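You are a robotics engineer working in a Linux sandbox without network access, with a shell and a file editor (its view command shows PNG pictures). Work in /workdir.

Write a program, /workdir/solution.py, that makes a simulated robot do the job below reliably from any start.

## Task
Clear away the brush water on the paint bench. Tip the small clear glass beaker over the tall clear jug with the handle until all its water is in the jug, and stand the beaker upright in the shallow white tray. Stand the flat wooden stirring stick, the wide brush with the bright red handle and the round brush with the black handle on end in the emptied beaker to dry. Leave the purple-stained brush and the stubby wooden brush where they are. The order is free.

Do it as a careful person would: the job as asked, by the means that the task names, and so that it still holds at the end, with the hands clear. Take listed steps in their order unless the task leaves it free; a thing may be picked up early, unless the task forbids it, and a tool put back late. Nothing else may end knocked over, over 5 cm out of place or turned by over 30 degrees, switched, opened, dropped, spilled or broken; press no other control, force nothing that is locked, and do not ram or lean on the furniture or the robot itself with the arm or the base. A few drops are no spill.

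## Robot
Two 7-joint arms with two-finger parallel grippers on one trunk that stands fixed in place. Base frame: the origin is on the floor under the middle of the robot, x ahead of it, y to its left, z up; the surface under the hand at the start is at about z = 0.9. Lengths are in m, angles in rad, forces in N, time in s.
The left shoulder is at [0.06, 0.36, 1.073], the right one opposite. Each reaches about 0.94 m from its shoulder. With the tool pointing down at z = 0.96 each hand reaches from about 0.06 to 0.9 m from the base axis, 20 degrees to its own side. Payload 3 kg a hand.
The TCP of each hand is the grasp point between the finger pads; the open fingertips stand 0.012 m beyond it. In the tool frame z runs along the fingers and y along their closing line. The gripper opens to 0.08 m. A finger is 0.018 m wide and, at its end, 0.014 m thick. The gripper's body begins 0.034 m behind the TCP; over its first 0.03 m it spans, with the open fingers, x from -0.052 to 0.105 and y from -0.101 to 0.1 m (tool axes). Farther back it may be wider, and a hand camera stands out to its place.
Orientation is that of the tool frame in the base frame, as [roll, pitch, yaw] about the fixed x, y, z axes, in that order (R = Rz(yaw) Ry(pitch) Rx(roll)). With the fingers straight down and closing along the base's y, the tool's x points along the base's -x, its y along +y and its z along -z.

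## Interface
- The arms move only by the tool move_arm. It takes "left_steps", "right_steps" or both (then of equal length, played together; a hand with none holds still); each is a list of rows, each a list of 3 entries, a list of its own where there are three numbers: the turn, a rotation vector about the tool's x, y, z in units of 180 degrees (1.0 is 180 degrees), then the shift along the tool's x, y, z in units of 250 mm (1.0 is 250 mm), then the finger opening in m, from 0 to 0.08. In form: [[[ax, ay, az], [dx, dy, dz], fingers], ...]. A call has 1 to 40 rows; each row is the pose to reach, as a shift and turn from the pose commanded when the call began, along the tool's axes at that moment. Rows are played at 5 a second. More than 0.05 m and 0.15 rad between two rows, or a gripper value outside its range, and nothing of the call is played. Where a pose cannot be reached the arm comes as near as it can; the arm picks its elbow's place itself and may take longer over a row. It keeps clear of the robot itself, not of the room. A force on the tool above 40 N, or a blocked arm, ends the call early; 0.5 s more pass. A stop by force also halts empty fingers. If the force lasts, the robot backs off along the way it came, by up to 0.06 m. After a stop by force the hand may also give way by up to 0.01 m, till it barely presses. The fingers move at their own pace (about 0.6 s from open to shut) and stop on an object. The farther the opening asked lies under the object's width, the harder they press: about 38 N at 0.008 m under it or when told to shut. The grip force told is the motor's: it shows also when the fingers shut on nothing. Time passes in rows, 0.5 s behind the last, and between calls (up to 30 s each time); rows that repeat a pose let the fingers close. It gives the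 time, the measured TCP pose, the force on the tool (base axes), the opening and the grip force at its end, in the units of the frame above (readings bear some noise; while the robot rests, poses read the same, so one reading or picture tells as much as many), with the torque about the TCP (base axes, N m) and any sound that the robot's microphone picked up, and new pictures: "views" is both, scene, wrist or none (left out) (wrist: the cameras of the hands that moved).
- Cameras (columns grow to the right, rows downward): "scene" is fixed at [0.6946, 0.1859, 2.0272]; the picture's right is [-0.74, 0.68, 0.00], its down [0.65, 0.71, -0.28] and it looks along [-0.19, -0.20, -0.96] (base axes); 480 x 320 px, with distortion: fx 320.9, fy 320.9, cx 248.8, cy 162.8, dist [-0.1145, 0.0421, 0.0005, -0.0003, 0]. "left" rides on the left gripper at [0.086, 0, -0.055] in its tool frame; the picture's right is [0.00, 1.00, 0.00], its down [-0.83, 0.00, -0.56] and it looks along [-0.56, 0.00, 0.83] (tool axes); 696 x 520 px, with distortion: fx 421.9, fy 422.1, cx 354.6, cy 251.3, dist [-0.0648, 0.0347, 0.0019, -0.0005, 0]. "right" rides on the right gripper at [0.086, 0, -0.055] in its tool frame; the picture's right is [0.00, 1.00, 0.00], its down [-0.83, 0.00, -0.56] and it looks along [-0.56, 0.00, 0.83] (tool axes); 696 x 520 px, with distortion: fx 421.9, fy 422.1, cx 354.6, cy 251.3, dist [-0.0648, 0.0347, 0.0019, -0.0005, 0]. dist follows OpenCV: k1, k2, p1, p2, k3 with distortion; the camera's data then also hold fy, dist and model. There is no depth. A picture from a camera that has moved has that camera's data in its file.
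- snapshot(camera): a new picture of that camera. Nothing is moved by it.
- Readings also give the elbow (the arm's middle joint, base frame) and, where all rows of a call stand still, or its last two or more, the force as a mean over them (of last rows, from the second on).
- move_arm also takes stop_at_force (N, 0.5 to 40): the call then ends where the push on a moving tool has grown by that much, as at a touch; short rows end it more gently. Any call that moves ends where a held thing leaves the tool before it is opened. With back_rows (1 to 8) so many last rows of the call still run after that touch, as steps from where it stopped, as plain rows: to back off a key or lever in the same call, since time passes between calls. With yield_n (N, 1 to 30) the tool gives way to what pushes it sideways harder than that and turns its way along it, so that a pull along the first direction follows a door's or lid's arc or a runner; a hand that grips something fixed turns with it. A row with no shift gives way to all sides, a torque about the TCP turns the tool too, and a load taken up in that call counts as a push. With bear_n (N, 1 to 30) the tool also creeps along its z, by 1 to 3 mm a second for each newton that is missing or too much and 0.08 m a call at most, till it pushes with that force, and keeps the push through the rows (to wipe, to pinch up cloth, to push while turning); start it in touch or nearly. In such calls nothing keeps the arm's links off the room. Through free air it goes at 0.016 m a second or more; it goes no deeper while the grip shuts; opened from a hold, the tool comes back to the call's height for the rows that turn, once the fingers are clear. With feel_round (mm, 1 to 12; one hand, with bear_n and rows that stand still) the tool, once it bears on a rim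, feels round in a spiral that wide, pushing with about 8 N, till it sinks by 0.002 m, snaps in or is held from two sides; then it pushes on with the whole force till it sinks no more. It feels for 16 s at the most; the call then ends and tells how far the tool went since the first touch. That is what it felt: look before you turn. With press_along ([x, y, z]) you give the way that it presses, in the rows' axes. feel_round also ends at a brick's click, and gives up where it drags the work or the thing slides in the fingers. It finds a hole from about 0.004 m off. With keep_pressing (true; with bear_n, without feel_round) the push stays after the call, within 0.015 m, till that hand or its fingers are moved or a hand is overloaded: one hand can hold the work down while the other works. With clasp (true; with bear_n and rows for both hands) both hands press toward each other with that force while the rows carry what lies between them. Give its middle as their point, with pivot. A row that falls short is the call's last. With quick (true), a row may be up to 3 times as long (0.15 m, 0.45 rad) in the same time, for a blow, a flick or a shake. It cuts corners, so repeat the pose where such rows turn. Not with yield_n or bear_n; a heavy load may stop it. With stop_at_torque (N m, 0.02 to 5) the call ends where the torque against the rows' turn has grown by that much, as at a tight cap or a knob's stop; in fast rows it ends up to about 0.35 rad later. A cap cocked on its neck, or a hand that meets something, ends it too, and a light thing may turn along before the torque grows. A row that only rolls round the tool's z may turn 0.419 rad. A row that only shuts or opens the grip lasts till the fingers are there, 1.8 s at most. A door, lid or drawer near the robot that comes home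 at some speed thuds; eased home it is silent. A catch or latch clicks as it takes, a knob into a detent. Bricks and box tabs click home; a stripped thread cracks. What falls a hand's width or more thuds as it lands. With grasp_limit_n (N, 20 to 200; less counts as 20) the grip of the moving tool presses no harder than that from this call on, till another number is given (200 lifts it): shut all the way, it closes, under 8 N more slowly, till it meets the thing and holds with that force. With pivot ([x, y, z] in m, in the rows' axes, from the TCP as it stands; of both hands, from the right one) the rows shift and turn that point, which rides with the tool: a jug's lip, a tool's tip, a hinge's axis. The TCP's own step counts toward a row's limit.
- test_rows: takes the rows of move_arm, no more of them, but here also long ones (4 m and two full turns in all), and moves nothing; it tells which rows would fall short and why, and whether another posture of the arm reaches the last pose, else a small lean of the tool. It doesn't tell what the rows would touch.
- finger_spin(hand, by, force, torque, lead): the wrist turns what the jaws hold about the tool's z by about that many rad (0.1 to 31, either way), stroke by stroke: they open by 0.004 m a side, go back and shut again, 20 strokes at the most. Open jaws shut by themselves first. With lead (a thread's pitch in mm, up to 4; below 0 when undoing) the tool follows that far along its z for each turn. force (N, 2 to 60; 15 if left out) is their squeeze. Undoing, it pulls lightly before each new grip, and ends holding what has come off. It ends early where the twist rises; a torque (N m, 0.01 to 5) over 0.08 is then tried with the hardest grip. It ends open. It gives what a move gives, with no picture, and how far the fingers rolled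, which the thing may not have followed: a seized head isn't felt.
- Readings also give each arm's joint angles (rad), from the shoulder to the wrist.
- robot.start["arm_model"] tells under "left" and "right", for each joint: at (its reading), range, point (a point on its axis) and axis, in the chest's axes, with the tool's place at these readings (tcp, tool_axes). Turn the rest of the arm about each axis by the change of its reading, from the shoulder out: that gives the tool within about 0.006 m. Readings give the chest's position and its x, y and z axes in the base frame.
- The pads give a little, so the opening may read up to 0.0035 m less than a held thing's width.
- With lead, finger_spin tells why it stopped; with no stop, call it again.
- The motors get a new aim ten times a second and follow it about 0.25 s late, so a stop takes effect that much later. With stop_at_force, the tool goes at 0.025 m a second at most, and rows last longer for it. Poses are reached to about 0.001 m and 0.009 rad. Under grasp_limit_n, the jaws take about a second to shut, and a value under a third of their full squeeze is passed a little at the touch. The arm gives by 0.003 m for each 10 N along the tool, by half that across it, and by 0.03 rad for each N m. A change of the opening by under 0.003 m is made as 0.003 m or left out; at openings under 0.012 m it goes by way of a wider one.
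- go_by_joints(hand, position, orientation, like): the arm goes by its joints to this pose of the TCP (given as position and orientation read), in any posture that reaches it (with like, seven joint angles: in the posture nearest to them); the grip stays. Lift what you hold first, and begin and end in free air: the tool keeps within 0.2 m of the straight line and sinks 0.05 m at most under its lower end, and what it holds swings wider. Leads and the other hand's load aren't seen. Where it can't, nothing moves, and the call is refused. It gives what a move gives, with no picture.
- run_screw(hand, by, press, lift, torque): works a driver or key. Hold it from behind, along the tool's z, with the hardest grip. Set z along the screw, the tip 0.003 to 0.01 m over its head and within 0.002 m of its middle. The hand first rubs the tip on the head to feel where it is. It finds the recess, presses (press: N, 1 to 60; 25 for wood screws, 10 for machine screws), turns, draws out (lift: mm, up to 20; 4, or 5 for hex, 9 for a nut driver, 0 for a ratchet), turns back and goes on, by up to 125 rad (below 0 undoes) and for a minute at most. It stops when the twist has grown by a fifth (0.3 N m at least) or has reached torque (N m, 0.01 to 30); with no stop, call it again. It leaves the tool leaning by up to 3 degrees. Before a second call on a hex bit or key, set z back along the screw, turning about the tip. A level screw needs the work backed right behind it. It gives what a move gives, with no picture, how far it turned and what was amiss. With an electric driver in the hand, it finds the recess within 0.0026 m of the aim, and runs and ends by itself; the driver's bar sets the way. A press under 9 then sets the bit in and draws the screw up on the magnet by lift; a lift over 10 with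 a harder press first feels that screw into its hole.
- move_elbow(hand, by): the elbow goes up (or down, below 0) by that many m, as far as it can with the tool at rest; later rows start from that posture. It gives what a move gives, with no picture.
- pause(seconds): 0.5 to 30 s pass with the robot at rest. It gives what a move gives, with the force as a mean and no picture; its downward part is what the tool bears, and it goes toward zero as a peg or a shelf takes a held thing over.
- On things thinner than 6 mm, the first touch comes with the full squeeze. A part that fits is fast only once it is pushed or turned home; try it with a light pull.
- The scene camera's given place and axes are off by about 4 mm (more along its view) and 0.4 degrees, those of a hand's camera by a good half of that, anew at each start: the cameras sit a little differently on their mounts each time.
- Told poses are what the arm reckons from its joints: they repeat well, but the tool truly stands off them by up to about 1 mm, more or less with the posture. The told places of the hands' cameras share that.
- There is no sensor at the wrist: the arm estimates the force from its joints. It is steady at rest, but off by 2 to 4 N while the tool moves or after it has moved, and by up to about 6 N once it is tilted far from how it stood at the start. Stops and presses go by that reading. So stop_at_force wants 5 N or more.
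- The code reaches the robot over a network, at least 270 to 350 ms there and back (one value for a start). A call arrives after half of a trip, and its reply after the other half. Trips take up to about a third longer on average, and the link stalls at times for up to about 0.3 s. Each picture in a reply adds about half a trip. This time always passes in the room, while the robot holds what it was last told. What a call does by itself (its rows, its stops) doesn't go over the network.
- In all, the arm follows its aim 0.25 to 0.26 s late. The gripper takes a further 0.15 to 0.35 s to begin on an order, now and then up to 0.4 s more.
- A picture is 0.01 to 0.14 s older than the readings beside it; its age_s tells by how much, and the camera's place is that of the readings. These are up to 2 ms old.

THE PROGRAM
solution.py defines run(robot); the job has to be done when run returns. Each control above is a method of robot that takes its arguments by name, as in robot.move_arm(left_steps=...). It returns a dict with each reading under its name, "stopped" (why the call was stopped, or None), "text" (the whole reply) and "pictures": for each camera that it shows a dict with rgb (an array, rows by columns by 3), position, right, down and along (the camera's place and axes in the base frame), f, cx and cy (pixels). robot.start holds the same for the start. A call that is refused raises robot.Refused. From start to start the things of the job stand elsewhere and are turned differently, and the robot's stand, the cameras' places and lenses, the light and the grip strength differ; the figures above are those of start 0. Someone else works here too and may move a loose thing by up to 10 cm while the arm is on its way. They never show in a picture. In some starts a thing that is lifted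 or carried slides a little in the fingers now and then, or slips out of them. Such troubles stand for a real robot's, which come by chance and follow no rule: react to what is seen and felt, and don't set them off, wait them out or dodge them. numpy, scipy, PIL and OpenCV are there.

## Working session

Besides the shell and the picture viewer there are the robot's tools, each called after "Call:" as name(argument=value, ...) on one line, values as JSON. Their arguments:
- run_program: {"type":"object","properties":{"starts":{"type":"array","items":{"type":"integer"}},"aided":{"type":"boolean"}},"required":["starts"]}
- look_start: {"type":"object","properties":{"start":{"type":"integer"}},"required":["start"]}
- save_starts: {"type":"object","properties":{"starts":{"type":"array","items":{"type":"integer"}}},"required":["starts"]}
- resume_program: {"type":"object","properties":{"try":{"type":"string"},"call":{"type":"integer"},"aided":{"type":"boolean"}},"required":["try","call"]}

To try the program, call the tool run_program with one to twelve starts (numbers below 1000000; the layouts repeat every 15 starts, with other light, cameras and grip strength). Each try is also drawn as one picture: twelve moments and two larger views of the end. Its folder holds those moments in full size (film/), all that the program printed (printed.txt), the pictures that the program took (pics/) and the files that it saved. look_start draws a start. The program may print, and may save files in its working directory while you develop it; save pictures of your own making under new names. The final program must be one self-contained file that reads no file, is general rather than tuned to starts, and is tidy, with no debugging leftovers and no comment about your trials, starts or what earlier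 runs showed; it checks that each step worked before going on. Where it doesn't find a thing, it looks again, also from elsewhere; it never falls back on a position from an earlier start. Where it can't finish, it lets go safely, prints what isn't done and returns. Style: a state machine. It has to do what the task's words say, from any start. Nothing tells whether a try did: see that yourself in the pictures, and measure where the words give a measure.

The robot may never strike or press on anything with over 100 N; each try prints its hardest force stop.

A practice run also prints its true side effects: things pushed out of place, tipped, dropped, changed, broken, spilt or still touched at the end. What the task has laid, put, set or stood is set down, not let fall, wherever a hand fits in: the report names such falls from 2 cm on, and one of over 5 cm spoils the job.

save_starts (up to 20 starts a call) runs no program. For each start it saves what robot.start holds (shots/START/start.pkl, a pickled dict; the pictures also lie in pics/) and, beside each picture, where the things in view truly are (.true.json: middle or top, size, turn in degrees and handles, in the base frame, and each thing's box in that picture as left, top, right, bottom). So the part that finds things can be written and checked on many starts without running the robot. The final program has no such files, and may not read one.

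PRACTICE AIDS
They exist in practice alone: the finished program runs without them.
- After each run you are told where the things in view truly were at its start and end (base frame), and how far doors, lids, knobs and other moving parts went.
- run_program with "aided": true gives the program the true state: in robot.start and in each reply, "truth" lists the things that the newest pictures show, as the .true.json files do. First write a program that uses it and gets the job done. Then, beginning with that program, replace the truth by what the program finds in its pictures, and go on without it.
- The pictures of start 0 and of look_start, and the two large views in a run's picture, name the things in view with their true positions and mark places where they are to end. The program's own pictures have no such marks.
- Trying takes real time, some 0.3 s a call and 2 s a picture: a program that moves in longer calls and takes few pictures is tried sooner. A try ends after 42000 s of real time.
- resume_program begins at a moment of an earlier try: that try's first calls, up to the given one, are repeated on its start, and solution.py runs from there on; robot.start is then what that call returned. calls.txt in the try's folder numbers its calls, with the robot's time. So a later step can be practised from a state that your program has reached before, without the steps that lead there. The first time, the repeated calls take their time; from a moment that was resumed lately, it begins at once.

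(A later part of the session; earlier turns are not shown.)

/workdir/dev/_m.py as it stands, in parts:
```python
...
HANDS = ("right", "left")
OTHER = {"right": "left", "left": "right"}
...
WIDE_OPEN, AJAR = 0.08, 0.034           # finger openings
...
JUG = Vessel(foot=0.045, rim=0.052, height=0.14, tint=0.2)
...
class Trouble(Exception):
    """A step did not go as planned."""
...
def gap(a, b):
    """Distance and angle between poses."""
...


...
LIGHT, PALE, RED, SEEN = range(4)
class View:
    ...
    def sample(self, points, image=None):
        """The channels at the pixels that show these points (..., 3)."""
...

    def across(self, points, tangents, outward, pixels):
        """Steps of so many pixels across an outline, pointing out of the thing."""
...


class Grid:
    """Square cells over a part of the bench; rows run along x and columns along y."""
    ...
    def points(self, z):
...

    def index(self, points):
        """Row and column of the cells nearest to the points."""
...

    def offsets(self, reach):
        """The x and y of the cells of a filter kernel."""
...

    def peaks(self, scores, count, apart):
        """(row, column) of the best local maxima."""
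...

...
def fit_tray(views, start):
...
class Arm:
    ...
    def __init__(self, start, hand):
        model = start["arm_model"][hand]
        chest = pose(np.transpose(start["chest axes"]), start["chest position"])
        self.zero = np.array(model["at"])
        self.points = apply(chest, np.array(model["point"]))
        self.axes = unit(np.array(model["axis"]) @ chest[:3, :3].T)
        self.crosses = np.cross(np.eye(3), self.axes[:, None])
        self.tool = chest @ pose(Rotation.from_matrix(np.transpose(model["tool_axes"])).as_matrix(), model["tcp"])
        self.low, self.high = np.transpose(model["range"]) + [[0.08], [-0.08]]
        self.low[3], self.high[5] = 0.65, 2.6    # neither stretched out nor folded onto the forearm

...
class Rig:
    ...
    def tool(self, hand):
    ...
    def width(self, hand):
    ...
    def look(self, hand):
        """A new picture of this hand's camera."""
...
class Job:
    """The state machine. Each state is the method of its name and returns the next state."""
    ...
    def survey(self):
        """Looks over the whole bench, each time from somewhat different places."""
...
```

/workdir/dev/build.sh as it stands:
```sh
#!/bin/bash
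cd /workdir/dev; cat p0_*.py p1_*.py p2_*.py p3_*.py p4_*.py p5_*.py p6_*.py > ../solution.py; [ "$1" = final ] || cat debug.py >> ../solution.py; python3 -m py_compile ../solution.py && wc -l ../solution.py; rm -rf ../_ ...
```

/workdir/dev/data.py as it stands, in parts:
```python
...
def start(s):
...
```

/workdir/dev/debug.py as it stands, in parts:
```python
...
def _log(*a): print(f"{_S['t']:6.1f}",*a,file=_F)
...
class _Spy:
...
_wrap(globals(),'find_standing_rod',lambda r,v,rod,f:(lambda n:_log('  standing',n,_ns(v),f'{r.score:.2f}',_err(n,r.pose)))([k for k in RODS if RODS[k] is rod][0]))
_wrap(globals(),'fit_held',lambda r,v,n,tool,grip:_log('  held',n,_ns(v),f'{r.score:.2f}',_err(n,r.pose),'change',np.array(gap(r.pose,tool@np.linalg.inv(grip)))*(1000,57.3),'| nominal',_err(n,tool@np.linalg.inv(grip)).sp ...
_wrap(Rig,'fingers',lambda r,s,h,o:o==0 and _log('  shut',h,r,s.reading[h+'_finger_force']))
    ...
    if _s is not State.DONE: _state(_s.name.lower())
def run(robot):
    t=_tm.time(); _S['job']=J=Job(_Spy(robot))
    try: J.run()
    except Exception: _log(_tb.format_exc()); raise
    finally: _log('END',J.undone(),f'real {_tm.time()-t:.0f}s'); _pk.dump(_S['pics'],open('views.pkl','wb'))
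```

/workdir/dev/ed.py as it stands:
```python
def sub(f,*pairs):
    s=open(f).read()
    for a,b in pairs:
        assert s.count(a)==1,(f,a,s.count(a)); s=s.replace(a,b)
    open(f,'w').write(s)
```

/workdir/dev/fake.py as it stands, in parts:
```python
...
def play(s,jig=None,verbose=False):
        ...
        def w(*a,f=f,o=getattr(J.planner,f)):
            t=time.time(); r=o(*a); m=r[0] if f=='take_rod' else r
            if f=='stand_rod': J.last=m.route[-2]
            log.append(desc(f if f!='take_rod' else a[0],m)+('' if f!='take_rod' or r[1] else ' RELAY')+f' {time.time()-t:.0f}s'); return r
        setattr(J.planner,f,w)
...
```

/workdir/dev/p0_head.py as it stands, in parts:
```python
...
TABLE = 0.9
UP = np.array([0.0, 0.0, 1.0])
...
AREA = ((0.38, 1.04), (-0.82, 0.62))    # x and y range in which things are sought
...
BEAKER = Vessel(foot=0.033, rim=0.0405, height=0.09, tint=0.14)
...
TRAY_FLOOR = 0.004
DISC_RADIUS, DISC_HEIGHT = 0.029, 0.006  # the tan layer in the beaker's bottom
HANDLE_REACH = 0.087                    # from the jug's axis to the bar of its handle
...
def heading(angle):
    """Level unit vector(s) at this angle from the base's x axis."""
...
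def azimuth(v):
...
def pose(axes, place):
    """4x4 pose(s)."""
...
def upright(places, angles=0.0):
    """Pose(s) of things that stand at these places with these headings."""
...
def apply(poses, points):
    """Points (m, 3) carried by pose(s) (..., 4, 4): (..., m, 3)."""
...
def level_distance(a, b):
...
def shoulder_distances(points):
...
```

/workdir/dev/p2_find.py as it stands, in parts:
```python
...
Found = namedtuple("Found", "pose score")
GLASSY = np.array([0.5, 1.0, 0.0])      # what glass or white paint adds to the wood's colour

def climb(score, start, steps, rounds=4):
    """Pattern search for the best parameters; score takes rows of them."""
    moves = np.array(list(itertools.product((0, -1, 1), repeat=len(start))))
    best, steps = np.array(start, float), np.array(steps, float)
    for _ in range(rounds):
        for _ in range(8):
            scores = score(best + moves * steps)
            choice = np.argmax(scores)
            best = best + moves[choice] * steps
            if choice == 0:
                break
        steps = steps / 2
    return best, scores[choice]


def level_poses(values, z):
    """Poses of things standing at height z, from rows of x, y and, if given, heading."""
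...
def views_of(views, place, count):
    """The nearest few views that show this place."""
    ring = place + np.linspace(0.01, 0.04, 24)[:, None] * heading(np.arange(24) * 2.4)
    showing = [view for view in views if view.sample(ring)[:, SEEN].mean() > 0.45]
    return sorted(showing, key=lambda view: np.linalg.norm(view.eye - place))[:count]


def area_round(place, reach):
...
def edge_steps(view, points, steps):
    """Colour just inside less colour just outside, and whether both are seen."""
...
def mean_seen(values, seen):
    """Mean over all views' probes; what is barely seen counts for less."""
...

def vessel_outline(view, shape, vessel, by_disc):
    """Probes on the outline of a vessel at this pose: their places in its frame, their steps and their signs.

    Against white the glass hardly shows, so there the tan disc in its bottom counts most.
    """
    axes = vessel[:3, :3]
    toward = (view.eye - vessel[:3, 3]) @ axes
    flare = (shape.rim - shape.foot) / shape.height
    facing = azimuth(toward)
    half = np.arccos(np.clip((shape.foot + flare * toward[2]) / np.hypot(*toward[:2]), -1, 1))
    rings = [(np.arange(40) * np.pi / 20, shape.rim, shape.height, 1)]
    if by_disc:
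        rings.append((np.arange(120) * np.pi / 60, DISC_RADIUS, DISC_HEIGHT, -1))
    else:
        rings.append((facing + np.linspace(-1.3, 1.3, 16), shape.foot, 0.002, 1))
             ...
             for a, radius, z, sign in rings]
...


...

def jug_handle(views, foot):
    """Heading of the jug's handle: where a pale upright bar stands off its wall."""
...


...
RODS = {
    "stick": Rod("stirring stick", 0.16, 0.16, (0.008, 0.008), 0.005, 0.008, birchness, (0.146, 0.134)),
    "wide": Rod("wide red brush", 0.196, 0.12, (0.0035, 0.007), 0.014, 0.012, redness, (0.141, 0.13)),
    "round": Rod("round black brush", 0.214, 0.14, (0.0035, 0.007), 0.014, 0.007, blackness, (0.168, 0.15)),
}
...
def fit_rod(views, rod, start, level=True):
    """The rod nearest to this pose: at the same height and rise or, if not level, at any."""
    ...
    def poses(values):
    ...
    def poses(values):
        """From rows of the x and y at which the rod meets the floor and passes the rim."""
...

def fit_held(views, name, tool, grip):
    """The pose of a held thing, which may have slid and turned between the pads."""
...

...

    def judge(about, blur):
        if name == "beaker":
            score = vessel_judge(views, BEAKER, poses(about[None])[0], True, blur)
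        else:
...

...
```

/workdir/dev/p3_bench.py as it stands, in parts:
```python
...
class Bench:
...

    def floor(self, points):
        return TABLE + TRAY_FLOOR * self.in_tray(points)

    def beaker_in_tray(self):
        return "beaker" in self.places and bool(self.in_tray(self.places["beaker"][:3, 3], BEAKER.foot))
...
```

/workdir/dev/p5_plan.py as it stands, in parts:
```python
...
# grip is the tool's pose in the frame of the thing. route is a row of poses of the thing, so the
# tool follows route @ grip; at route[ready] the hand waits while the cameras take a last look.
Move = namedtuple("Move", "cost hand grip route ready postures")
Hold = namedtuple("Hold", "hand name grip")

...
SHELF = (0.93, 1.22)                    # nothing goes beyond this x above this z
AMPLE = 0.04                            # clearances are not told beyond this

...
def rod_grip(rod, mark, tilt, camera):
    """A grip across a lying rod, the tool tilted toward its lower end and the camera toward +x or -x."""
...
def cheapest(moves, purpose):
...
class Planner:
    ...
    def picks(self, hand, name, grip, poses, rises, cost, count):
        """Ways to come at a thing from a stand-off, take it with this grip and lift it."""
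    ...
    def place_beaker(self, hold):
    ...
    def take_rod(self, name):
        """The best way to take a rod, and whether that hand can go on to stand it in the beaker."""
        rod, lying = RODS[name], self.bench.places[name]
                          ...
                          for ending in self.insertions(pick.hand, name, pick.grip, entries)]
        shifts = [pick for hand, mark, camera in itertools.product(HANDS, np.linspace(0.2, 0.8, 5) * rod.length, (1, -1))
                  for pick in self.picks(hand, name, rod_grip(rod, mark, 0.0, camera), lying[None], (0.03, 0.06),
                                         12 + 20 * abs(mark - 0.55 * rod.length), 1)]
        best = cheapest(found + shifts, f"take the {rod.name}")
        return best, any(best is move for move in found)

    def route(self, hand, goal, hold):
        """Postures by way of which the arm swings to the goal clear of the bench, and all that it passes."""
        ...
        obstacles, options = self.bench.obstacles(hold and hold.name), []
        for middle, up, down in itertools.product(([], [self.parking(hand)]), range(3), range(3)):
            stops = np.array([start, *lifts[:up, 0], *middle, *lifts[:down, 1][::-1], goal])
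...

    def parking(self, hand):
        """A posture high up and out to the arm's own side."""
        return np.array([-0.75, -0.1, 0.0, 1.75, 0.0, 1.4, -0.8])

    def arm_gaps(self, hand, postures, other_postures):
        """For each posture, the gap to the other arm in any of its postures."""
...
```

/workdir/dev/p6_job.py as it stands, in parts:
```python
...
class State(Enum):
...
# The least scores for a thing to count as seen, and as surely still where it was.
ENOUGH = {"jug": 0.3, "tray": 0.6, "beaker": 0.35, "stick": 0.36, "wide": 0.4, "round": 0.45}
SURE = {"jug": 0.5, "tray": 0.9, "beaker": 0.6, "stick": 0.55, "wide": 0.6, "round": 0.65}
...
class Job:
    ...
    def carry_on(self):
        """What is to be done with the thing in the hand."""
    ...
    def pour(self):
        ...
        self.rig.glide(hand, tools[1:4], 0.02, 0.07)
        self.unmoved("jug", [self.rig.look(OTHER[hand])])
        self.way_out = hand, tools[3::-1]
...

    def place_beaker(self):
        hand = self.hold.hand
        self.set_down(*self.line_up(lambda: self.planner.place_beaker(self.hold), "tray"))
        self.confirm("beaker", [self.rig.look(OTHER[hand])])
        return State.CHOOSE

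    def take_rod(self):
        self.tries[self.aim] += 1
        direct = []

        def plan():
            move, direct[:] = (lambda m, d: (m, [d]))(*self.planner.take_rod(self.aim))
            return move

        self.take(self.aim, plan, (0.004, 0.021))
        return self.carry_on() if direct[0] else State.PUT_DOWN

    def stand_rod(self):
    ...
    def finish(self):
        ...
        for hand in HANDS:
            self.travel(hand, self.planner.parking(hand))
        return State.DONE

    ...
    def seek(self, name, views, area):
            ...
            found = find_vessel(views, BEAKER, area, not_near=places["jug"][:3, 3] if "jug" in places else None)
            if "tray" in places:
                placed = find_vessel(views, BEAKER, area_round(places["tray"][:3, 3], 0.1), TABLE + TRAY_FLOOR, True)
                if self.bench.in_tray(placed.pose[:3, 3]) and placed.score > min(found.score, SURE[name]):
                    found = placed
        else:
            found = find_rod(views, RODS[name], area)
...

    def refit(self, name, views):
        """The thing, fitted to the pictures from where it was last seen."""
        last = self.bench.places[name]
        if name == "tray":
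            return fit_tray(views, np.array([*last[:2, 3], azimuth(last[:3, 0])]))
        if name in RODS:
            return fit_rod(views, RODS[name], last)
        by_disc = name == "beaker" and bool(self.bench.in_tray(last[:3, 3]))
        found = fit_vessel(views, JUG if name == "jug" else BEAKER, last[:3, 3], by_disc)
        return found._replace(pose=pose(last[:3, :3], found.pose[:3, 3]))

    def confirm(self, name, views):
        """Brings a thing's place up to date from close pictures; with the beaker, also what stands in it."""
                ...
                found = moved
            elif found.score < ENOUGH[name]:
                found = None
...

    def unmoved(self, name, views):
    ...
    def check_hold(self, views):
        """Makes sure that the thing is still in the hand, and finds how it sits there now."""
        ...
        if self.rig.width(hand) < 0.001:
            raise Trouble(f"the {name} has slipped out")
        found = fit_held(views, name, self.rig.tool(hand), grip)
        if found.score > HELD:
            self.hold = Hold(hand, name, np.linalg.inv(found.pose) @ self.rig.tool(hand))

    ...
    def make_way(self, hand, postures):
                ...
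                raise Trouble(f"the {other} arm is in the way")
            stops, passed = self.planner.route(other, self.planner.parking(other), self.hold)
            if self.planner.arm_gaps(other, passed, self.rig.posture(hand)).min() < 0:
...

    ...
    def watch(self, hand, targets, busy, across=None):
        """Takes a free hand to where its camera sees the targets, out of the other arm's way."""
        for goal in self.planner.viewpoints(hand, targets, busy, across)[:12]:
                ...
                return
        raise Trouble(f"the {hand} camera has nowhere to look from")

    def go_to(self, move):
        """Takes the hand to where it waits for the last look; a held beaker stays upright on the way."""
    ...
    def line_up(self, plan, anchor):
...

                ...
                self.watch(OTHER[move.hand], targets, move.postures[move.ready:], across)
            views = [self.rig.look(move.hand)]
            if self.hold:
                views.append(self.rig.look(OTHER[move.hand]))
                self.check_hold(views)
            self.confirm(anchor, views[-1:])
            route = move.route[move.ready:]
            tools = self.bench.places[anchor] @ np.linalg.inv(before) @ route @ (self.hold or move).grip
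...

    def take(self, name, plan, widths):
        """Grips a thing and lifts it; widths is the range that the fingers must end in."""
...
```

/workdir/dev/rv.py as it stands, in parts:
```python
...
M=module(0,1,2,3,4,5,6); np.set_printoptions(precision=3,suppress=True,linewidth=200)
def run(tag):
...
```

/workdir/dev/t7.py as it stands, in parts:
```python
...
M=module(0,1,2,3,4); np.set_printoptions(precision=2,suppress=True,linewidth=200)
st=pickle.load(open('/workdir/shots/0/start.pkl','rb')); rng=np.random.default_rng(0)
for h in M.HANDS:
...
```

View /workdir/work/a.png

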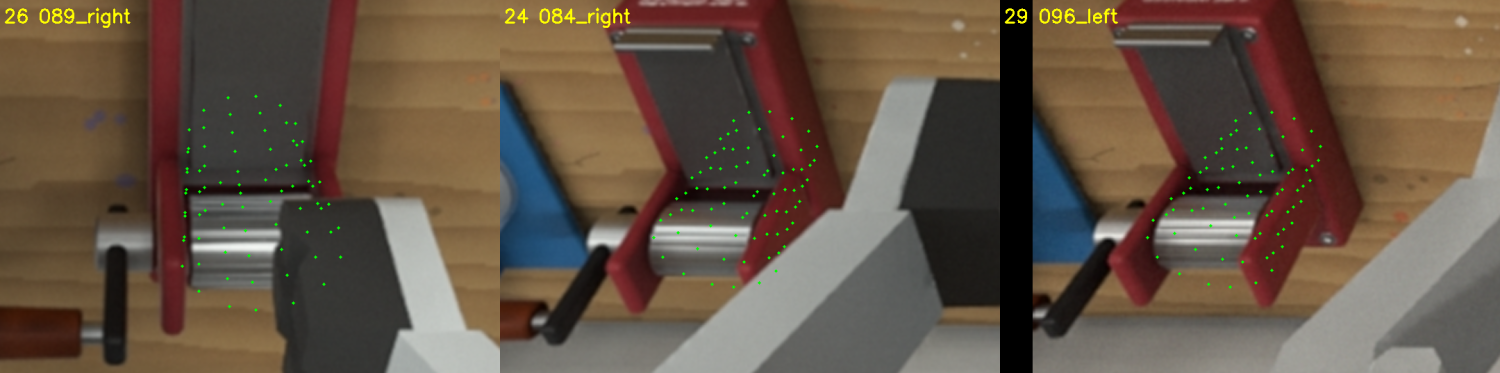

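```bash
cd /workdir/dev; python3 - <<'EOF'
from ed import sub
s=open('p2_find.py').read()
a=s.index('def vessel_outline'); b=s.index('def jug_handle')
s=s[:a]+'''def vessel_outline(view, shape, vessel, disc):
    """Probes on the outline of a vessel at this pose: their places in its frame, their steps and their signs.

    Against white the glass hardly shows, but the tan disc in the beaker's bottom does. disc is
    the angle to either side up to which its edge is probed; water bends the look of the far part.
    """
    axes = vessel[:3, :3]
    toward = (view.eye - vessel[:3, 3]) @ axes
    flare = (shape.rim - shape.foot) / shape.height
    facing = azimuth(toward)
    half = np.arccos(np.clip((shape.foot + flare * toward[2]) / np.hypot(*toward[:2]), -1, 1))
    round_disc = np.arange(-disc, disc, 0.05)
    rings = [(np.arange(40) * np.pi / 20, shape.rim, shape.height, 1),
             (facing + np.linspace(-1.3, 1.3, 16), shape.foot, 0.002, 1),
             (facing + round_disc, DISC_RADIUS, DISC_HEIGHT - 0.0015 * np.cos(round_disc)[:, None], -1)]
    parts = [(heading(a) * radius + UP * z, heading(a + np.pi / 2), heading(a), sign + 0 * a)
             for a, radius, z, sign in rings]
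    zs = np.linspace(0.1, 0.9, 10)[:, None] * shape.height
    for out in heading(facing + np.array([half, -half])):
        parts.append((out * (shape.foot + flare * zs) + UP * zs, UP + out * flare + 0 * zs,
                      out + 0 * zs, np.full(len(zs), float(half > 0))))
    places, tangents, outward, signs = map(np.concatenate, zip(*parts))
    return places, view.across(apply(vessel, places), tangents @ axes.T, outward @ axes.T, 2.5), signs


def vessel_judge(views, shape, vessel, disc, blur=1.0):
    """A function that tells how well poses near this one fit the vessel's outline."""
    outlines = [vessel_outline(view, shape, vessel, disc) for view in views]

    def score(poses):
        values, seen = [], []
        for view, (places, steps, signs) in zip(views, outlines):
            step, both = edge_steps(view, apply(poses, places), steps * blur)
            values.append(np.tanh(np.where(signs < 0, -step[..., PALE], step @ GLASSY) / shape.tint))
            seen.append(both & (signs != 0))
        return mean_seen(values, seen)

    return score


def fit_vessel(views, shape, foot, in_tray):
    """The upright vessel nearest to this place; its bottom must look light and not strongly coloured."""
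    views = views_of(views, foot + UP * shape.height / 2, 5)
    if not views:
        return Found(upright(foot), 0.0)
    score = vessel_judge(views, shape, upright(foot), np.pi * in_tray)
    best, value = climb(lambda values: score(level_poses(values, foot[2])), foot[:2], (0.003, 0.003))
    vessel = level_poses(best, foot[2])
    bottom = np.concatenate([view.sample(apply(vessel, 0.025 * SPIRAL)) for view in views])
    unlike = (bottom[:, SEEN] > 0.99) & ((bottom[:, LIGHT] < -0.5) | (abs(bottom[:, RED]) > 0.3))
    return Found(vessel, value * (1 - unlike.mean()))


def find_vessel(views, shape, area=AREA, in_tray=False, not_near=None):
    """The best upright vessel of this shape: its circles vote for places, its outline decides."""
    grid, floor = Grid(area, 0.003), TABLE + TRAY_FLOOR * in_tray
    circles = [(shape.rim, shape.height, 1),
               (DISC_RADIUS, DISC_HEIGHT, -1) if in_tray else (shape.foot, 0.0, 1)]
    kx, ky = grid.offsets(shape.rim + 0.008)
    radii = np.hypot(kx, ky) + 1e-9
    votes, cover = np.zeros(grid.shape), np.zeros(grid.shape)
    for view, (radius, z, sign) in itertools.product(views, circles):
        plane = view.sample(grid.points(floor + z))
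        seen = cv2.erode((plane[..., SEEN] > 0.99).astype(np.float32), np.ones((3, 3)))
        slopes = np.array(np.gradient(plane[..., PALE]))
        slopes *= sign * seen / (np.hypot(*slopes) + 0.04)
        ring = np.exp(-((radii - radius) / 0.003) ** 2)
        ring /= ring.sum()
        for slope, k in zip(slopes, (kx, ky)):
            votes -= cv2.filter2D(slope, -1, ring * k / radii, borderType=cv2.BORDER_CONSTANT)
        cover += cv2.filter2D(seen, -1, ring, borderType=cv2.BORDER_CONSTANT)
    votes /= cover + 1.5
    feet = grid.points(floor)
    votes[shoulder_distances(feet).min(0) > 0.97] = -1
    if not_near is not None:
        votes[level_distance(feet, not_near) < 0.08] = -1
    fits = [fit_vessel(views, shape, feet[top], in_tray) for top in grid.peaks(votes, 5, 0.012)]
    return max(fits, key=lambda fit: fit.score)


'''+s[b:]
open('p2_find.py','w').write(s)
sub('p2_find.py',
('''    ring = place + np.linspace(0.01, 0.04, 24)[:, None] * heading(np.arange(24) * 2.4)
    showing = [view for view in views if view.sample(ring)[:, SEEN].mean() > 0.45]''','''    showing = [view for view in views if view.sample(place + 0.04 * SPIRAL)[:, SEEN].mean() > 0.45]'''),
('''colour


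def climb''','''colour
SPIRAL = np.linspace(0.25, 1, 24)[:, None] * heading(np.arange(24) * 2.4)    # points spread over a level disc


def climb'''),
('def fit_held(views, name, tool, grip):','def fit_held(views, name, tool, grip, emptied):'),
('score = vessel_judge(views, BEAKER, poses(about[None])[0], True, blur)','score = vessel_judge(views, BEAKER, poses(about[None])[0], np.pi if emptied else 1.4, blur)'),
)
sub('p0_head.py',('DISC_RADIUS, DISC_HEIGHT = 0.029, 0.006  #','DISC_RADIUS, DISC_HEIGHT = 0.03, 0.0045  #'))
EOF
cat > t10.py <<'EOF'
from rv import *
V=run('008'); S=V[22:32]; P=V[20].m['places']
for r,z in ((.029,.0045),(.030,.0045),(.031,.0045),(.030,.003),(.030,.006)):
    M.DISC_RADIUS,M.DISC_HEIGHT=r,z; o=[]
    for i,e in ((12,0),(15,1),(17,1)):
        h,n,g=V[i].m['hold']; T=V[i].m['tools'][h]; 
        for vs in ([V[i]],[V[i],V[i+1]]):
            f=M.fit_held(vs,n,T,g,e); d=np.linalg.inv(T@np.linalg.inv(g))@f.pose
            o.append(f'{f.score:.2f} ({d[0,3]*1000:.0f},{d[2,3]*1000:.0f},{np.degrees(d[0,2]):.0f})')
    print(r,z,*o,[round(float(M.fit_vessel([V[i]],M.BEAKER,np.array([.570,.255,.904]),True).score),2) for i in (19,22,23,28,29,30)])
for s in range(15,30):
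    P,T=survey(s); W=views(M,P); j=np.r_[T['jug'],.9]; b=np.r_[T['beaker'],.9]
    f=M.find_vessel(W,M.BEAKER,not_near=np.array([b])[0]); 
    print(s,round(M.fit_vessel(W,M.BEAKER,b,False).score,2),round(f.score,2),f.pose[:2,3],'jug' if M.level_distance(f.pose[:3,3],j)<.05 else '',end=' | ')
    f=M.find_vessel(W,M.JUG,not_near=j); print(round(M.fit_vessel(W,M.JUG,j,False).score,2),round(f.score,2),f.pose[:2,3],'beaker' if M.level_distance(f.pose[:3,3],b)<.05 else '')
EOF
python3 t10.py
```

```text
0.029 0.0045 0.27 (-1,-5,1) 0.17 (-1,-6,2) 0.27 (2,-3,-5) 0.22 (3,-4,-5) 0.38 (-0,-1,-5) 0.39 (3,-3,-2) [0.68, 0.52, 0.63, 0.61, 0.58, 0.54]
0.03 0.0045 0.24 (-3,-4,2) 0.16 (1,-6,1) 0.29 (4,-5,-5) 0.30 (5,-6,-6) 0.41 (2,-3,-4) 0.46 (2,-4,-1) [0.68, 0.52, 0.65, 0.6, 0.58, 0.53]
0.031 0.0045 0.23 (-1,-3,1) 0.13 (-1,-5,2) 0.31 (6,-6,-5) 0.31 (6,-6,-5) 0.45 (3,-4,-3) 0.53 (3,-4,-2) [0.65, 0.51, 0.62, 0.57, 0.57, 0.52]
0.03 0.003 0.28 (1,-4,-1) 0.14 (0,-3,-0) 0.30 (4,-3,-4) 0.30 (4,-3,-5) 0.40 (1,-1,-4) 0.45 (2,-2,-4) [0.67, 0.52, 0.65, 0.59, 0.58, 0.53]
0.03 0.006 0.23 (-3,-4,2) 0.17 (-2,-7,4) 0.31 (5,-6,-5) 0.31 (5,-7,-5) 0.40 (2,-4,-3) 0.49 (3,-5,-1) [0.69, 0.53, 0.65, 0.61, 0.6, 0.54]
15 0.87 0.46 [ 0.733 -0.115] jug | 0.5 0.18 [0.748 0.597] 
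16 0.79 0.53 [ 0.74  -0.066] jug | 0.66 0.18 [0.92 0.1 ] 
17 0.75 0.45 [ 0.897 -0.342]  | 0.54 0.34 [0.64  0.578] 
18 0.78 0.45 [ 0.689 -0.142] jug | 0.65 0.34 [0.515 0.482] 
19 0.79 0.59 [ 0.946 -0.443]  | 0.71 0.19 [ 0.563 -0.206] beaker
20 0.83 0.46 [ 0.739 -0.002] jug | 0.64 0.33 [0.522 0.523] 
21 0.83 0.59 [ 0.952 -0.439]  | 0.67 0.23 [ 0.829 -0.299] beaker
22 0.75 0.47 [ 0.694 -0.091] jug | 0.57 0.17 [ 0.772 -0.261] beaker
23 0.9 0.58 [ 0.901 -0.436]  | 0.54 0.25 [ 0.725 -0.313] beaker
24 0.8 0.48 [ 0.708 -0.147] jug | 0.68 0.2 [0.653 0.529] 
25 0.81 0.53 [ 0.896 -0.341]  | 0.59 0.35 [0.52  0.581] 
26 0.84 0.51 [0.723 0.609]  | 0.57 0.35 [0.52  0.523] 
27 0.87 0.41 [ 0.598 -0.05 ] jug | 0.84 0.25 [ 0.863 -0.173] 
28 0.84 0.46 [0.731 0.614]  | 0.72 0.22 [ 0.769 -0.803] 
29 0.75 0.51 [ 0.891 -0.342]  | 0.61 0.29 [0.644 0.583] 
```

```bash
cd /workdir/dev; cat > t10.py <<'EOF'
from rv import *
V=run('008'); S=V[22:32]; P=V[12].m['places']
for vs in ([12],[13],[12,13],[14],[16]):
    f=M.fit_vessel([V[i] for i in vs],M.JUG,P['jug'][:3,3],False); print(vs,round(f.score,2),(f.pose[:2,3]-[.742,-.113])*1000)
for vs in ([17],[18],[17,18]):
    f=M.fit_tray([V[i] for i in vs],np.array([*P['tray'][:2,3],M.azimuth(P['tray'][:3,0])])); print(vs,round(f.score,2),(f.pose[:2,3]-[.570,.251])*1000)
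def bottom(W,b):
    c=np.concatenate([v.sample(b+.025*M.SPIRAL) for v in M.views_of(W,b+[0,0,.045],5)]); c=c[c[:,3]>.99]; return np.percentile(c[:,0],[10,50,90]),np.percentile(c[:,2],[10,90])
print(bottom([V[10]],np.array([.702,-.271,.9])),bottom([V[11]],np.array([.702,-.271,.9])),bottom([V[13]],np.array([.742,-.113,.9])))
for s in (17,19,21,23,25,29):
    Pp,T=survey(s); W=views(M,Pp); b=np.r_[T['beaker'],.9]; f=M.find_vessel(W,M.BEAKER,not_near=b)
    print(s,*bottom(W,b),*bottom(W,np.r_[T['jug'],.9]),'F',*bottom(W,f.pose[:3,3]))
EOF
python3 t10.py
```

```text
[12] 0.41 [-4.625  4.75 ]
[13] 0.52 [4.  8.5]
[12, 13] 0.33 [1.375 2.5  ]
[14] 0.56 [4.375 8.875]
[16] 0.49 [ 3.25  -3.125]
[17] 0.88 [-5.   0.5]
[18] 0.98 [-0.5  4.5]
[17, 18] 0.65 [-0.5  2.5]
(array([0.248, 0.323, 0.411]), array([-0.183, -0.138])) (array([0.26 , 0.374, 0.471]), array([-0.185, -0.134])) (array([0.232, 0.287, 0.299]), array([-0.159, -0.148]))
17 [0.191 0.264 0.366] [-0.178 -0.13 ] [0.193 0.3   0.445] [-0.189 -0.158] F [-0.373 -0.295 -0.19 ] [-0.21  -0.182]
19 [0.14  0.21  0.299] [-0.17  -0.119] [0.231 0.294 0.424] [-0.182 -0.147] F [-0.358 -0.335 -0.308] [-0.21  -0.189]
21 [0.198 0.271 0.363] [-0.184 -0.129] [0.208 0.285 0.388] [-0.188 -0.148] F [-0.403 -0.364 -0.326] [-0.216 -0.175]
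23 [0.178 0.238 0.29 ] [-0.171 -0.119] [0.222 0.292 0.433] [-0.188 -0.156] F [-0.362 -0.312 -0.288] [-0.21  -0.184]
25 [0.202 0.258 0.351] [-0.174 -0.127] [0.195 0.265 0.432] [-0.187 -0.158] F [-0.344 -0.3   -0.202] [-0.207 -0.174]
29 [0.106 0.16  0.201] [-0.168 -0.126] [0.23  0.314 0.45 ] [-0.192 -0.155] F [-0.349 -0.307 -0.216] [-0.205 -0.174]
```

```bash
cd /workdir/dev; python3 - <<'EOF'
from ed import sub
sub('p2_find.py',("(bottom[:, LIGHT] < -0.5)","(bottom[:, LIGHT] < -0.12)"))
sub('p3_bench.py',('''    def floor(self, points):
        return TABLE + TRAY_FLOOR * self.in_tray(points)

''',''))
sub('p5_plan.py',
('''# tool follows route @ grip; at route[ready] the hand waits while the cameras take a last look.
Move = namedtuple("Move", "cost hand grip route ready postures")''','''# tool follows route @ grip; at route[ready] the hand waits while the cameras take a last look.
# A relay only takes a rod to where it can be gripped better.
Move = namedtuple("Move", "cost hand grip route ready postures relay", defaults=[False])'''),
('''AMPLE = 0.04 ''','''PARKING = np.array([-0.6, -0.45, 0.0, 1.9, 0.0, 1.65, -0.8])    # high up and out to the arm's own side
AMPLE = 0.04 '''),
('''    def parking(self, hand):
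        """A posture high up and out to the arm's own side."""
        return np.array([-0.75, -0.1, 0.0, 1.75, 0.0, 1.4, -0.8])

''',''),
("[self.parking(hand)]","[PARKING]"),
('''"""The best way to take a rod, and whether that hand can go on to stand it in the beaker."""''','''"""The best way to take a rod, judged also by the standing up that it leads to."""'''),
('''        shifts = [pick for hand, mark, camera in itertools.product(HANDS, np.linspace(0.2, 0.8, 5) * rod.length, (1, -1))
                  for pick in self.picks(hand, name, rod_grip(rod, mark, 0.0, camera), lying[None], (0.03, 0.06),
                                         12 + 20 * abs(mark - 0.55 * rod.length), 1)]
        best = cheapest(found + shifts, f"take the {rod.name}")
        return best, any(best is move for move in found)
''','''        for hand, mark, camera in itertools.product(HANDS, np.linspace(0.2, 0.8, 5) * rod.length, (1, -1)):
            grip, cost = rod_grip(rod, mark, 0.0, camera), 12 + 20 * abs(mark - 0.55 * rod.length)
            if not found or cost < min(move.cost for move in found):
                found += [pick._replace(relay=True)
                          for pick in self.picks(hand, name, grip, lying[None], (0.03, 0.06), cost, 1)]
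        return cheapest(found, f"take the {rod.name}")
'''))
s=open('p6_job.py').read().replace("self.planner.parking(hand)","PARKING").replace("self.planner.parking(other)","PARKING"); open('p6_job.py','w').write(s)
sub('p6_job.py',
('ENOUGH = {"jug": 0.3, "tray": 0.6, "beaker": 0.35, "stick": 0.36, "wide": 0.4, "round": 0.45}','ENOUGH = {"jug": 0.37, "tray": 0.6, "beaker": 0.5, "stick": 0.42, "wide": 0.45, "round": 0.5}'),
('''        direct = []

        def plan():
            move, direct[:] = (lambda m, d: (m, [d]))(*self.planner.take_rod(self.aim))
            return move

        self.take(self.aim, plan, (0.004, 0.021))
        return self.carry_on() if direct[0] else State.PUT_DOWN
''','''        move = self.take(self.aim, lambda: self.planner.take_rod(self.aim), (0.004, 0.021))
        return State.PUT_DOWN if move.relay else self.carry_on()
'''),
('''            raise Trouble(f"the {name} has slipped out")

    def lower''','''            raise Trouble(f"the {name} has slipped out")
        return move

    def lower'''),
('''            if "tray" in places:
                placed = find_vessel(views, BEAKER, area_round(places["tray"][:3, 3], 0.1), TABLE + TRAY_FLOOR, True)
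                if self.bench.in_tray(placed.pose[:3, 3]) and placed.score > min(found.score, SURE[name]):
                    found = placed
''','''            if "tray" in places and self.emptied:
                placed = find_vessel(views, BEAKER, area_round(places["tray"][:3, 3], 0.1), True)
                if self.bench.in_tray(placed.pose[:3, 3]) and placed.score > 0.7 * ENOUGH[name]:
                    return placed
'''),
('''        """The thing, fitted to the pictures from where it was last seen."""
        last = self.bench.places[name]
        if name == "tray":
            return fit_tray(views, np.array([*last[:2, 3], azimuth(last[:3, 0])]))
        if name in RODS:
            return fit_rod(views, RODS[name], last)
        by_disc = name == "beaker" and bool(self.bench.in_tray(last[:3, 3]))
        found = fit_vessel(views, JUG if name == "jug" else BEAKER, last[:3, 3], by_disc)
        return found._replace(pose=pose(last[:3, :3], found.pose[:3, 3]))
''','''        """The thing, fitted to each picture from where it was last seen; fits that agree are averaged."""
        last = self.bench.places[name]
        if name == "tray":
            fits = [fit_tray([view], np.array([*last[:2, 3], azimuth(last[:3, 0])])) for view in views]
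        elif name in RODS:
            fits = [fit_rod([view], RODS[name], last) for view in views]
        else:
            shape, in_tray = JUG if name == "jug" else BEAKER, bool(self.bench.in_tray(last[:3, 3]))
            fits = [fit_vessel([view], shape, last[:3, 3], in_tray) for view in views]
            fits = [fit._replace(pose=pose(last[:3, :3], fit.pose[:3, 3])) for fit in fits]
        best = max(fits, key=lambda fit: fit.score)
        agreeing = [fit.pose[:3, 3] for fit in fits
                    if fit is best or (fit.score > 0.7 * best.score and gap(fit.pose, best.pose)[0] < 0.02)]
        return best._replace(pose=pose(best.pose[:3, :3], np.mean(agreeing, 0)))
'''),
("elif found.score < ENOUGH[name]:","elif found.score < 0.6 * ENOUGH[name]:"),
('''        found = fit_held(views, name, self.rig.tool(hand), grip)
''','''        found = fit_held(views, name, self.rig.tool(hand), grip, self.emptied)
'''),
('''        """Takes a free hand to where its camera sees the targets, out of the other arm's way."""''','''        """Takes a free hand to where its camera sees the targets, if there is a way past the other arm."""'''),
('''                return
        raise Trouble(f"the {hand} camera has nowhere to look from")
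''','''                return
'''),
('''            views = [self.rig.look(move.hand)]
            if self.hold:
                views.append(self.rig.look(OTHER[move.hand]))
                self.check_hold(views)
            self.confirm(anchor, views[-1:])
''','''            views = [self.rig.look(move.hand)]
            if self.hold:
                views.append(self.rig.look(OTHER[move.hand]))
                self.check_hold(views)
            self.confirm(anchor, views)
'''),
('''self.unmoved("jug", [self.rig.look(OTHER[hand])])''','''self.unmoved("jug", [self.rig.look(side) for side in HANDS])'''),
('''        self.confirm("beaker", [self.rig.look(OTHER[hand])])
        return State.CHOOSE''','''        self.confirm("beaker", [self.rig.look(side) for side in HANDS])
        return State.CHOOSE'''),
('''    def place_beaker(self):
        hand = self.hold.hand
''','''    def place_beaker(self):
'''),
)
sub('debug.py',("lambda r,v,n,tool,grip:_log('  held'","lambda r,v,n,tool,grip,e:_log('  held'"))
sub('fake.py',("m=r[0] if f=='take_rod' else r","m=r"),("('' if f!='take_rod' or r[1] else ' RELAY')","(' RELAY' if r.relay else '')"))
EOF
(OMP_NUM_THREADS=1 python3 fake.py 'range(0,8)' > /tmp/f1.txt 2>&1 &  sleep 3; OMP_NUM_THREADS=1 python3 fake.py 'range(8,15)' > /tmp/f2.txt 2>&1; wait); cat /tmp/f1.txt /tmp/f2.txt
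```

```text
The job is done.
0 take_beaker:r c4.7 az15 1s | pour:r c2.6 az-60 0s | place_beaker:r c0.8 az-15 0s | stick:l c1.0 az139 1s | stand_rod:l c0.6 az60 0s | wide:r c2.6 az166 3s | stand_rod:r c2.0 az45 0s | round:r c1.8 az77 1s | stand_rod:r c1.6 az75 0s || cpu 13 robot 224 calls 78
The job is done.
1 take_beaker:r c9.1 az-60 1s | pour:r c1.5 az-60 0s | place_beaker:r c5.5 az0 0s | stick:l c1.3 az103 1s | stand_rod:l c0.7 az75 1s | wide:l c3.1 az157 3s | stand_rod:l c2.1 az60 0s | round:r c4.8 az24 0s | stand_rod:r c3.6 az90 0s || cpu 14 robot 255 calls 89
The job is done.
2 take_beaker:r c7.0 az-30 2s | pour:r c2.9 az-45 0s | place_beaker:r c2.6 az0 0s | stick:l c1.3 az162 2s | stand_rod:l c0.7 az60 0s | wide:r c2.5 az151 2s | stand_rod:r c2.0 az45 0s | round:l c3.3 az-176 3s | stand_rod:l c2.6 az-135 1s || cpu 18 robot 247 calls 86
The job is done.
3 take_beaker:r c4.3 az-45 1s | pour:r c2.2 az-60 0s | place_beaker:r c0.8 az-15 0s | stick:l c1.0 az7 1s | stand_rod:l c0.6 az60 0s | wide:r c2.9 az-82 2s | stand_rod:r c2.1 az75 0s | round:l c3.6 az-180 2s | stand_rod:l c2.1 az-120 1s || cpu 16 robot 258 calls 90
The job is done.
4 take_beaker:r c5.0 az45 2s | pour:r c2.9 az-60 0s | place_beaker:r c0.9 az-15 0s | stick:l c1.0 az6 2s | stand_rod:l c0.6 az60 1s | wide:r c13.3 az9 RELAY 1s | put_down:r c0.7 az90 0s | wide:r c2.2 az90 1s | stand_rod:r c2.0 az45 0s | round:r c2.2 az-113 1s | stand_rod:r c1.8 az75 0s || cpu 16 robot 265 calls 94
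The job is done.
5 take_beaker:l c5.6 az-45 3s | pour:l c2.4 az60 0s | place_beaker:l c1.5 az15 0s | stick:l c1.2 az178 2s | stand_rod:l c0.7 az60 0s | wide:r c4.2 az-40 1s | stand_rod:r c2.2 az75 0s | round:l c3.5 az-180 3s | stand_rod:l c2.0 az45 1s || cpu 18 robot 247 calls 86
The job is done.
6 take_beaker:r c4.5 az-15 2s | pour:r c1.1 az-45 0s | place_beaker:r c1.4 az-15 0s | stick:l c2.3 az-122 1s | stand_rod:l c0.9 az60 0s | wide:r c12.6 az32 RELAY 0s | put_down:r c2.0 az90 0s | wide:r c4.2 az90 2s | stand_rod:r c2.0 az45 0s | round:r c3.5 az180 1s | stand_rod:r c2.4 az75 0s || cpu 15 robot 273 calls 97
The job is done.
7 take_beaker:r c4.2 az0 1s | pour:r c1.3 az-45 0s | place_beaker:r c1.1 az0 0s | stick:l c1.1 az131 2s | stand_rod:l c0.7 az60 1s | wide:r c2.8 az-76 1s | stand_rod:r c2.0 az45 0s | round:r c1.9 az-64 0s | stand_rod:r c1.6 az75 0s || cpu 14 robot 229 calls 80
The job is done.
8 take_beaker:r c4.6 az15 1s | pour:r c2.7 az-60 0s | place_beaker:r c0.7 az-15 0s | stick:l c0.9 az24 2s | stand_rod:l c0.6 az60 1s | wide:l c3.6 az180 4s | stand_rod:l c2.2 az45 1s | round:l c3.0 az180 2s | stand_rod:l c1.8 az75 0s || cpu 18 robot 249 calls 87
The job is done.
9 take_beaker:r c6.3 az75 2s | pour:r c3.1 az-60 0s | place_beaker:r c2.1 az-15 0s | stick:l c1.0 az6 1s | stand_rod:l c0.7 az60 0s | wide:r c2.5 az156 2s | stand_rod:r c1.9 az45 0s | round:l c3.4 az180 3s | stand_rod:l c2.6 az-135 1s || cpu 17 robot 249 calls 87
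The job is done.
10 take_beaker:r c6.7 az-45 2s | pour:r c3.1 az-60 0s | place_beaker:r c2.1 az-15 0s | stick:l c1.0 az101 1s | stand_rod:l c0.7 az60 1s | wide:l c8.3 az86 1s | stand_rod:l c2.1 az45 1s | round:r c3.0 az70 1s | stand_rod:r c1.8 az75 0s || cpu 15 robot 235 calls 82
The job is done.
11 take_beaker:r c3.9 az-45 1s | pour:r c1.0 az-45 0s | place_beaker:r c0.9 az0 0s | stick:l c1.3 az175 2s | stand_rod:l c0.7 az60 0s | wide:r c2.7 az155 3s | stand_rod:r c2.0 az45 0s | round:r c1.8 az1 1s | stand_rod:r c1.6 az75 0s || cpu 16 robot 244 calls 85
The job is done.
12 take_beaker:l c4.4 az-60 4s | pour:l c1.5 az30 0s | place_beaker:l c1.2 az15 0s | stick:l c4.8 az178 2s | stand_rod:l c0.7 az60 1s | wide:r c3.0 az-106 2s | stand_rod:r c2.3 az45 0s | round:l c3.8 az-180 2s | stand_rod:l c2.2 az-120 1s || cpu 20 robot 255 calls 89
The job is done.
13 take_beaker:r c4.8 az45 3s | pour:r c2.8 az-45 0s | place_beaker:r c0.9 az0 0s | stick:l c1.4 az-144 2s | stand_rod:l c0.8 az75 1s | wide:r c2.6 az-30 1s | stand_rod:r c2.0 az60 0s | round:r c2.0 az104 1s | stand_rod:r c1.7 az90 0s || cpu 15 robot 246 calls 86
The job is done.
14 take_beaker:l c5.1 az15 3s | pour:l c1.2 az45 0s | place_beaker:l c1.8 az15 0s | stick:r c13.0 az-56 RELAY 1s | put_down:r c0.4 az-120 0s | stick:r c1.5 az-120 1s | stand_rod:r c1.3 az30 0s | wide:r c3.2 az-164 4s | stand_rod:r c2.5 az45 0s | round:r c3.7 az177 1s | stand_rod:r c2.2 az15 0s || cpu 18 robot 265 calls 95
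```

```bash
cd /workdir/dev; python3 - <<'EOF'
import pickle,json,numpy as np
from ed import sub
st=pickle.load(open('/workdir/shots/0/start.pkl','rb'))
am=json.dumps(st['arm_model'],default=lambda a:np.asarray(a).tolist())
sub('debug.py',('''    t=_tm.time(); _S['job']=J=Job(_Spy(robot))
''','''    t=_tm.time(); spy=_Spy(robot); resumed=robot.start['time']>0
    if resumed: spy.start=dict(robot.start,arm_model=_AM)
    _S['job']=J=Job(spy)
    if resumed: _resume(J)
'''),('def run(robot):','_AM='+am+'''
def _resume(J):
    J.emptied=True
    for h in HANDS: J.rig.openings[h]=WIDE_OPEN if J.rig.width(h)>.06 else AJAR
def run(robot):'''))
EOF
./build.sh
```

```text
1756 ../solution.py
```

Call:
resume_program(try="008_start0", call=50, aided=true)

```text
start 0: the program crashed; ended at 121 s after 0 calls; force stops 0; side effects: none; picture: runs/009_start0/film.png
truly, at the start (base frame, m): glue size beaker middle [0.705, -0.27, 0.945], turned 8.0 degrees; water jug middle [0.742, -0.091, 0.97], turned 90.0 degrees; white paint tray top [0.57, 0.251, 0.903], turned -177.0 degrees; stirring stick middle [0.563, -0.005, 0.902], turned 139.0 degrees; size beaker top [0.705, -0.27, 0.904], turned 8.0 degrees; wide wash brush middle [0.58, -0.118, 0.907], turned 166.0 degrees; big round brush middle [0.508, -0.331, 0.907], turned 77.0 degrees; paint tray middle [0.57, 0.251, 0.912], turned -177.0 degrees
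truly, at the end (base frame, m): glue size beaker middle [0.572, 0.255, 0.949], turned -22.0 degrees; water jug middle [0.742, -0.091, 0.97], turned 91.0 degrees; white paint tray top [0.57, 0.251, 0.903], turned -177.0 degrees; stirring stick middle [0.563, -0.005, 0.902], turned 139.0 degrees; size beaker top [0.572, 0.255, 0.908], turned -22.0 degrees; wide wash brush middle [0.58, -0.118, 0.907], turned 166.0 degrees; big round brush middle [0.508, -0.331, 0.907], turned 77.0 degrees; paint tray middle [0.57, 0.251, 0.912], turned -177.0 degrees; blue wax tin middle [0.72, 0.185, 0.918], turned -180.0 degrees; red wax tin middle [0.72, 0.27, 0.918], turned -180.0 degrees; yellow wax tin middle [0.72, 0.1, 0.918], turned -180.0 degrees; wax warmer switch middle [0.815, 0.18, 0.936], turned to -7.0 degrees (shut -7.0, open 7.0); small canvas middle [0.58, 0.51, 0.909], turned -90.0 degrees; paint cup middle [0.72, 0.555, 0.93], turned -180.0 degrees; wax warmer dial middle [0.81, 0.095, 0.937], turned to 0.0 degrees (shut 0.0, open 120.0); white paint pump middle [0.974, 0.444, 1.123], slid to -0.0 (shut 0.0, open 0.013)
truly, parts that move: wax warmer switch turns from -7 (shut) to 7 (open) degrees: -7 at the start, -7 to -7 on the way, -7 at the end; white paint pump slides from 0 (shut) to 13 (open) mm: -0 at the start, -0 to -0 on the way, -0 at the end; wax warmer dial turns from 0 (shut) to 120 (open) degrees: 0 at the start, 0 to 0 on the way, 0 at the end; stirrer speed dial turns from 0 (shut) to 120 (open) degrees: 0 at the start, 0 to 0 on the way, 0 at the end; tube wringer sled slides from 0 (shut) to 75 (open) mm: 0 at the start, 0 to 0 on the way, 0 at the end; tube wringer crank turns from 0 (shut) to 720 (open) degrees: 0 at the start, 0 to 0 on the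 way, 0 at the end; tube wringer roller turns from 0 (shut) to 200 (open) degrees: 0 at the start, 0 to 0 on the way, 0 at the end; palettes drawer slides from 0 (shut) to 331 (open) mm: 0 at the start, 0 to 0 on the way, 0 at the end
     ~~~~~~~~~~~~~~^^^^^^^^^^^^^^^
  File "<frozen runpy>", line 294, in run_path
  File "<frozen runpy>", line 98, in _run_module_code
  File "<frozen runpy>", line 88, in _run_code
  File "solution.py", line 1745, in <module>
    _AM={"left": {"at": [0.38921, -0.1871, 0.13963, 1.65702, 0.02618, 1.66993, 0.52761], "range": [[-2.86234, 2.86234], [-1.72788, 1.72788], [-2.86234, 2.86234], [0.10472, 3.03687], [-2.86234, 2.86234], [-0.57596, 3.12414], [-3.64774, 2.07694]], "point": [[0.06, 0.36, 0.0], [0.06, 0.36, 0.0], [0.0056, 0.3823, 0.3105], [0.0755, 0.3412, 0.3257], [0.3973, 0.1507, 0.4458], [0.3973, 0.1507, 0.4458], [0.4732, 0.1062, 0.3387]], "axis": [[0.0, 0.0, -1.0], [0.3795, 0.9252, 0.0], [0.1722, -0.0706, -0.9825], [0.5023, 0.8643, 0.0259], [-0.8591, 0.5022, -0.099], [0.5047, 0.8633, -0.0002], [0.0001, 0.0001, 1.0]], "slides": [false, false, false, false, false, false, false], "tcp": [0.4732, 0.1062, 0.2387], "tool_axes": [[-1.0, 0.0014, 0.0001], [0.0014, 1.0, -0.0001], [-0.0001, -0.0001, -1.0]]}, "right": {"at": [0.10402, -0.25691, 0.08116, 1.45508, 0.02251, 1.94255, 0.19129], "range": [[-2.86234, 2.86234], [-1.72788, 1.72788], [-2.86234, 2.86234], [0.10472, 3.03687], [-2.86234, 2.86234], [-0.57596, 3.12414], [-3.64774, 2.07694]], "point": [[0.06, -0.36, 0.0], [0.06, -0.36, 0.0], [-0.0198, -0.3683, 0.3056], [0.0586, -0.3534, 0.3265], [0.3801, -0.2895, 0.5428], [0.3801, -0.2895, 0.5428], [0.4665, -0.2728, 0.4358]], "axis": [[0.0, 0.0, 1.0], [-0.1039, 0.9946, 0.0], [-0.2526, -0.0264, 0.9672], [-0.1815, 0.9832, -0.0206], [0.9149, 0.1765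, 0.3632], [-0.1895, 0.9819, 0.0004], [-0.0001, 0.0004, -1.0]], "slides": [false, false, false, false, false, false, false], "tcp": [0.4665, -0.2728, 0.3358], "tool_axes": [[-1.0, 0.0006, 0.0001], [0.0006, 1.0, 0.0004], [-0.0001, 0.0004, -1.0]]}}
                                                                                                                                                                                                                                                                                                                                                                                                                                                                                                                                                                                                                                          ^^^^^
NameError: name 'false' is not defined. Did you mean: 'False'?
```

```bash
cd /workdir/dev; sed -i 's/false/False/g' debug.py; echo '(cd /tmp && python3 -c "import runpy; runpy.run_path(\"/workdir/solution.py\")" && echo imports)' >> build.sh; ./build.sh
```

```text
1756 ../solution.py
imports
```

Call:
resume_program(try="008_start0", call=50, aided=true)

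```text
start 0: the program ran to its end; ended at 561 s after 224 calls; force stops 0; side effects: none; picture: runs/010_start0/film.png
truly, at the start (base frame, m): glue size beaker middle [0.705, -0.27, 0.945], turned 8.0 degrees; water jug middle [0.742, -0.091, 0.97], turned 90.0 degrees; white paint tray top [0.57, 0.251, 0.903], turned -177.0 degrees; stirring stick middle [0.563, -0.005, 0.902], turned 139.0 degrees; size beaker top [0.705, -0.27, 0.904], turned 8.0 degrees; wide wash brush middle [0.58, -0.118, 0.907], turned 166.0 degrees; big round brush middle [0.508, -0.331, 0.907], turned 77.0 degrees; paint tray middle [0.57, 0.251, 0.912], turned -177.0 degrees
truly, at the end (base frame, m): glue size beaker middle [0.565, 0.255, 0.949], turned -24.0 degrees; water jug middle [0.742, -0.091, 0.97], turned 91.0 degrees; white paint tray top [0.57, 0.251, 0.903], turned -177.0 degrees; stirring stick middle [0.576, 0.279, 0.98], turned 69.0 degrees; size beaker top [0.565, 0.255, 0.908], turned -24.0 degrees; wide wash brush middle [0.577, 0.275, 0.996], turned 58.0 degrees; big round brush middle [0.508, -0.331, 0.907], turned 77.0 degrees
truly, parts that move: wax warmer switch turns from -7 (shut) to 7 (open) degrees: -7 at the start, -7 to -7 on the way, -7 at the end; wax warmer dial turns from 0 (shut) to 120 (open) degrees: 0 at the start, 0 to 0 on the way, 0 at the end; white paint pump slides from 0 (shut) to 13 (open) mm: -0 at the start, -0 to -0 on the way, -0 at the end; stirrer speed dial turns from 0 (shut) to 120 (open) degrees: 0 at the start, 0 to 0 on the way, 0 at the end; tube wringer sled slides from 0 (shut) to 75 (open) mm: 0 at the start, 0 to 0 on the way, 0 at the end; tube wringer crank turns from 0 (shut)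 to 720 (open) degrees: 0 at the start, 0 to 0 on the way, 0 at the end; tube wringer roller turns from 0 (shut) to 200 (open) degrees: 0 at the start, 0 to 0 on the way, 0 at the end; palettes drawer slides from 0 (shut) to 331 (open) mm: 0 at the start, 0 to 0 on the way, 0 at the end
STAND_ROD: the stirring stick is not seen in the beaker
STAND_ROD: the held thing met something on its way down
TAKE_ROD: the round is not where it was
TAKE_ROD: the stick is not where it was
TAKE_ROD: the round is not where it was
Not done: the stirring stick does not stand in the beaker; the round black brush does not stand in the beaker
```

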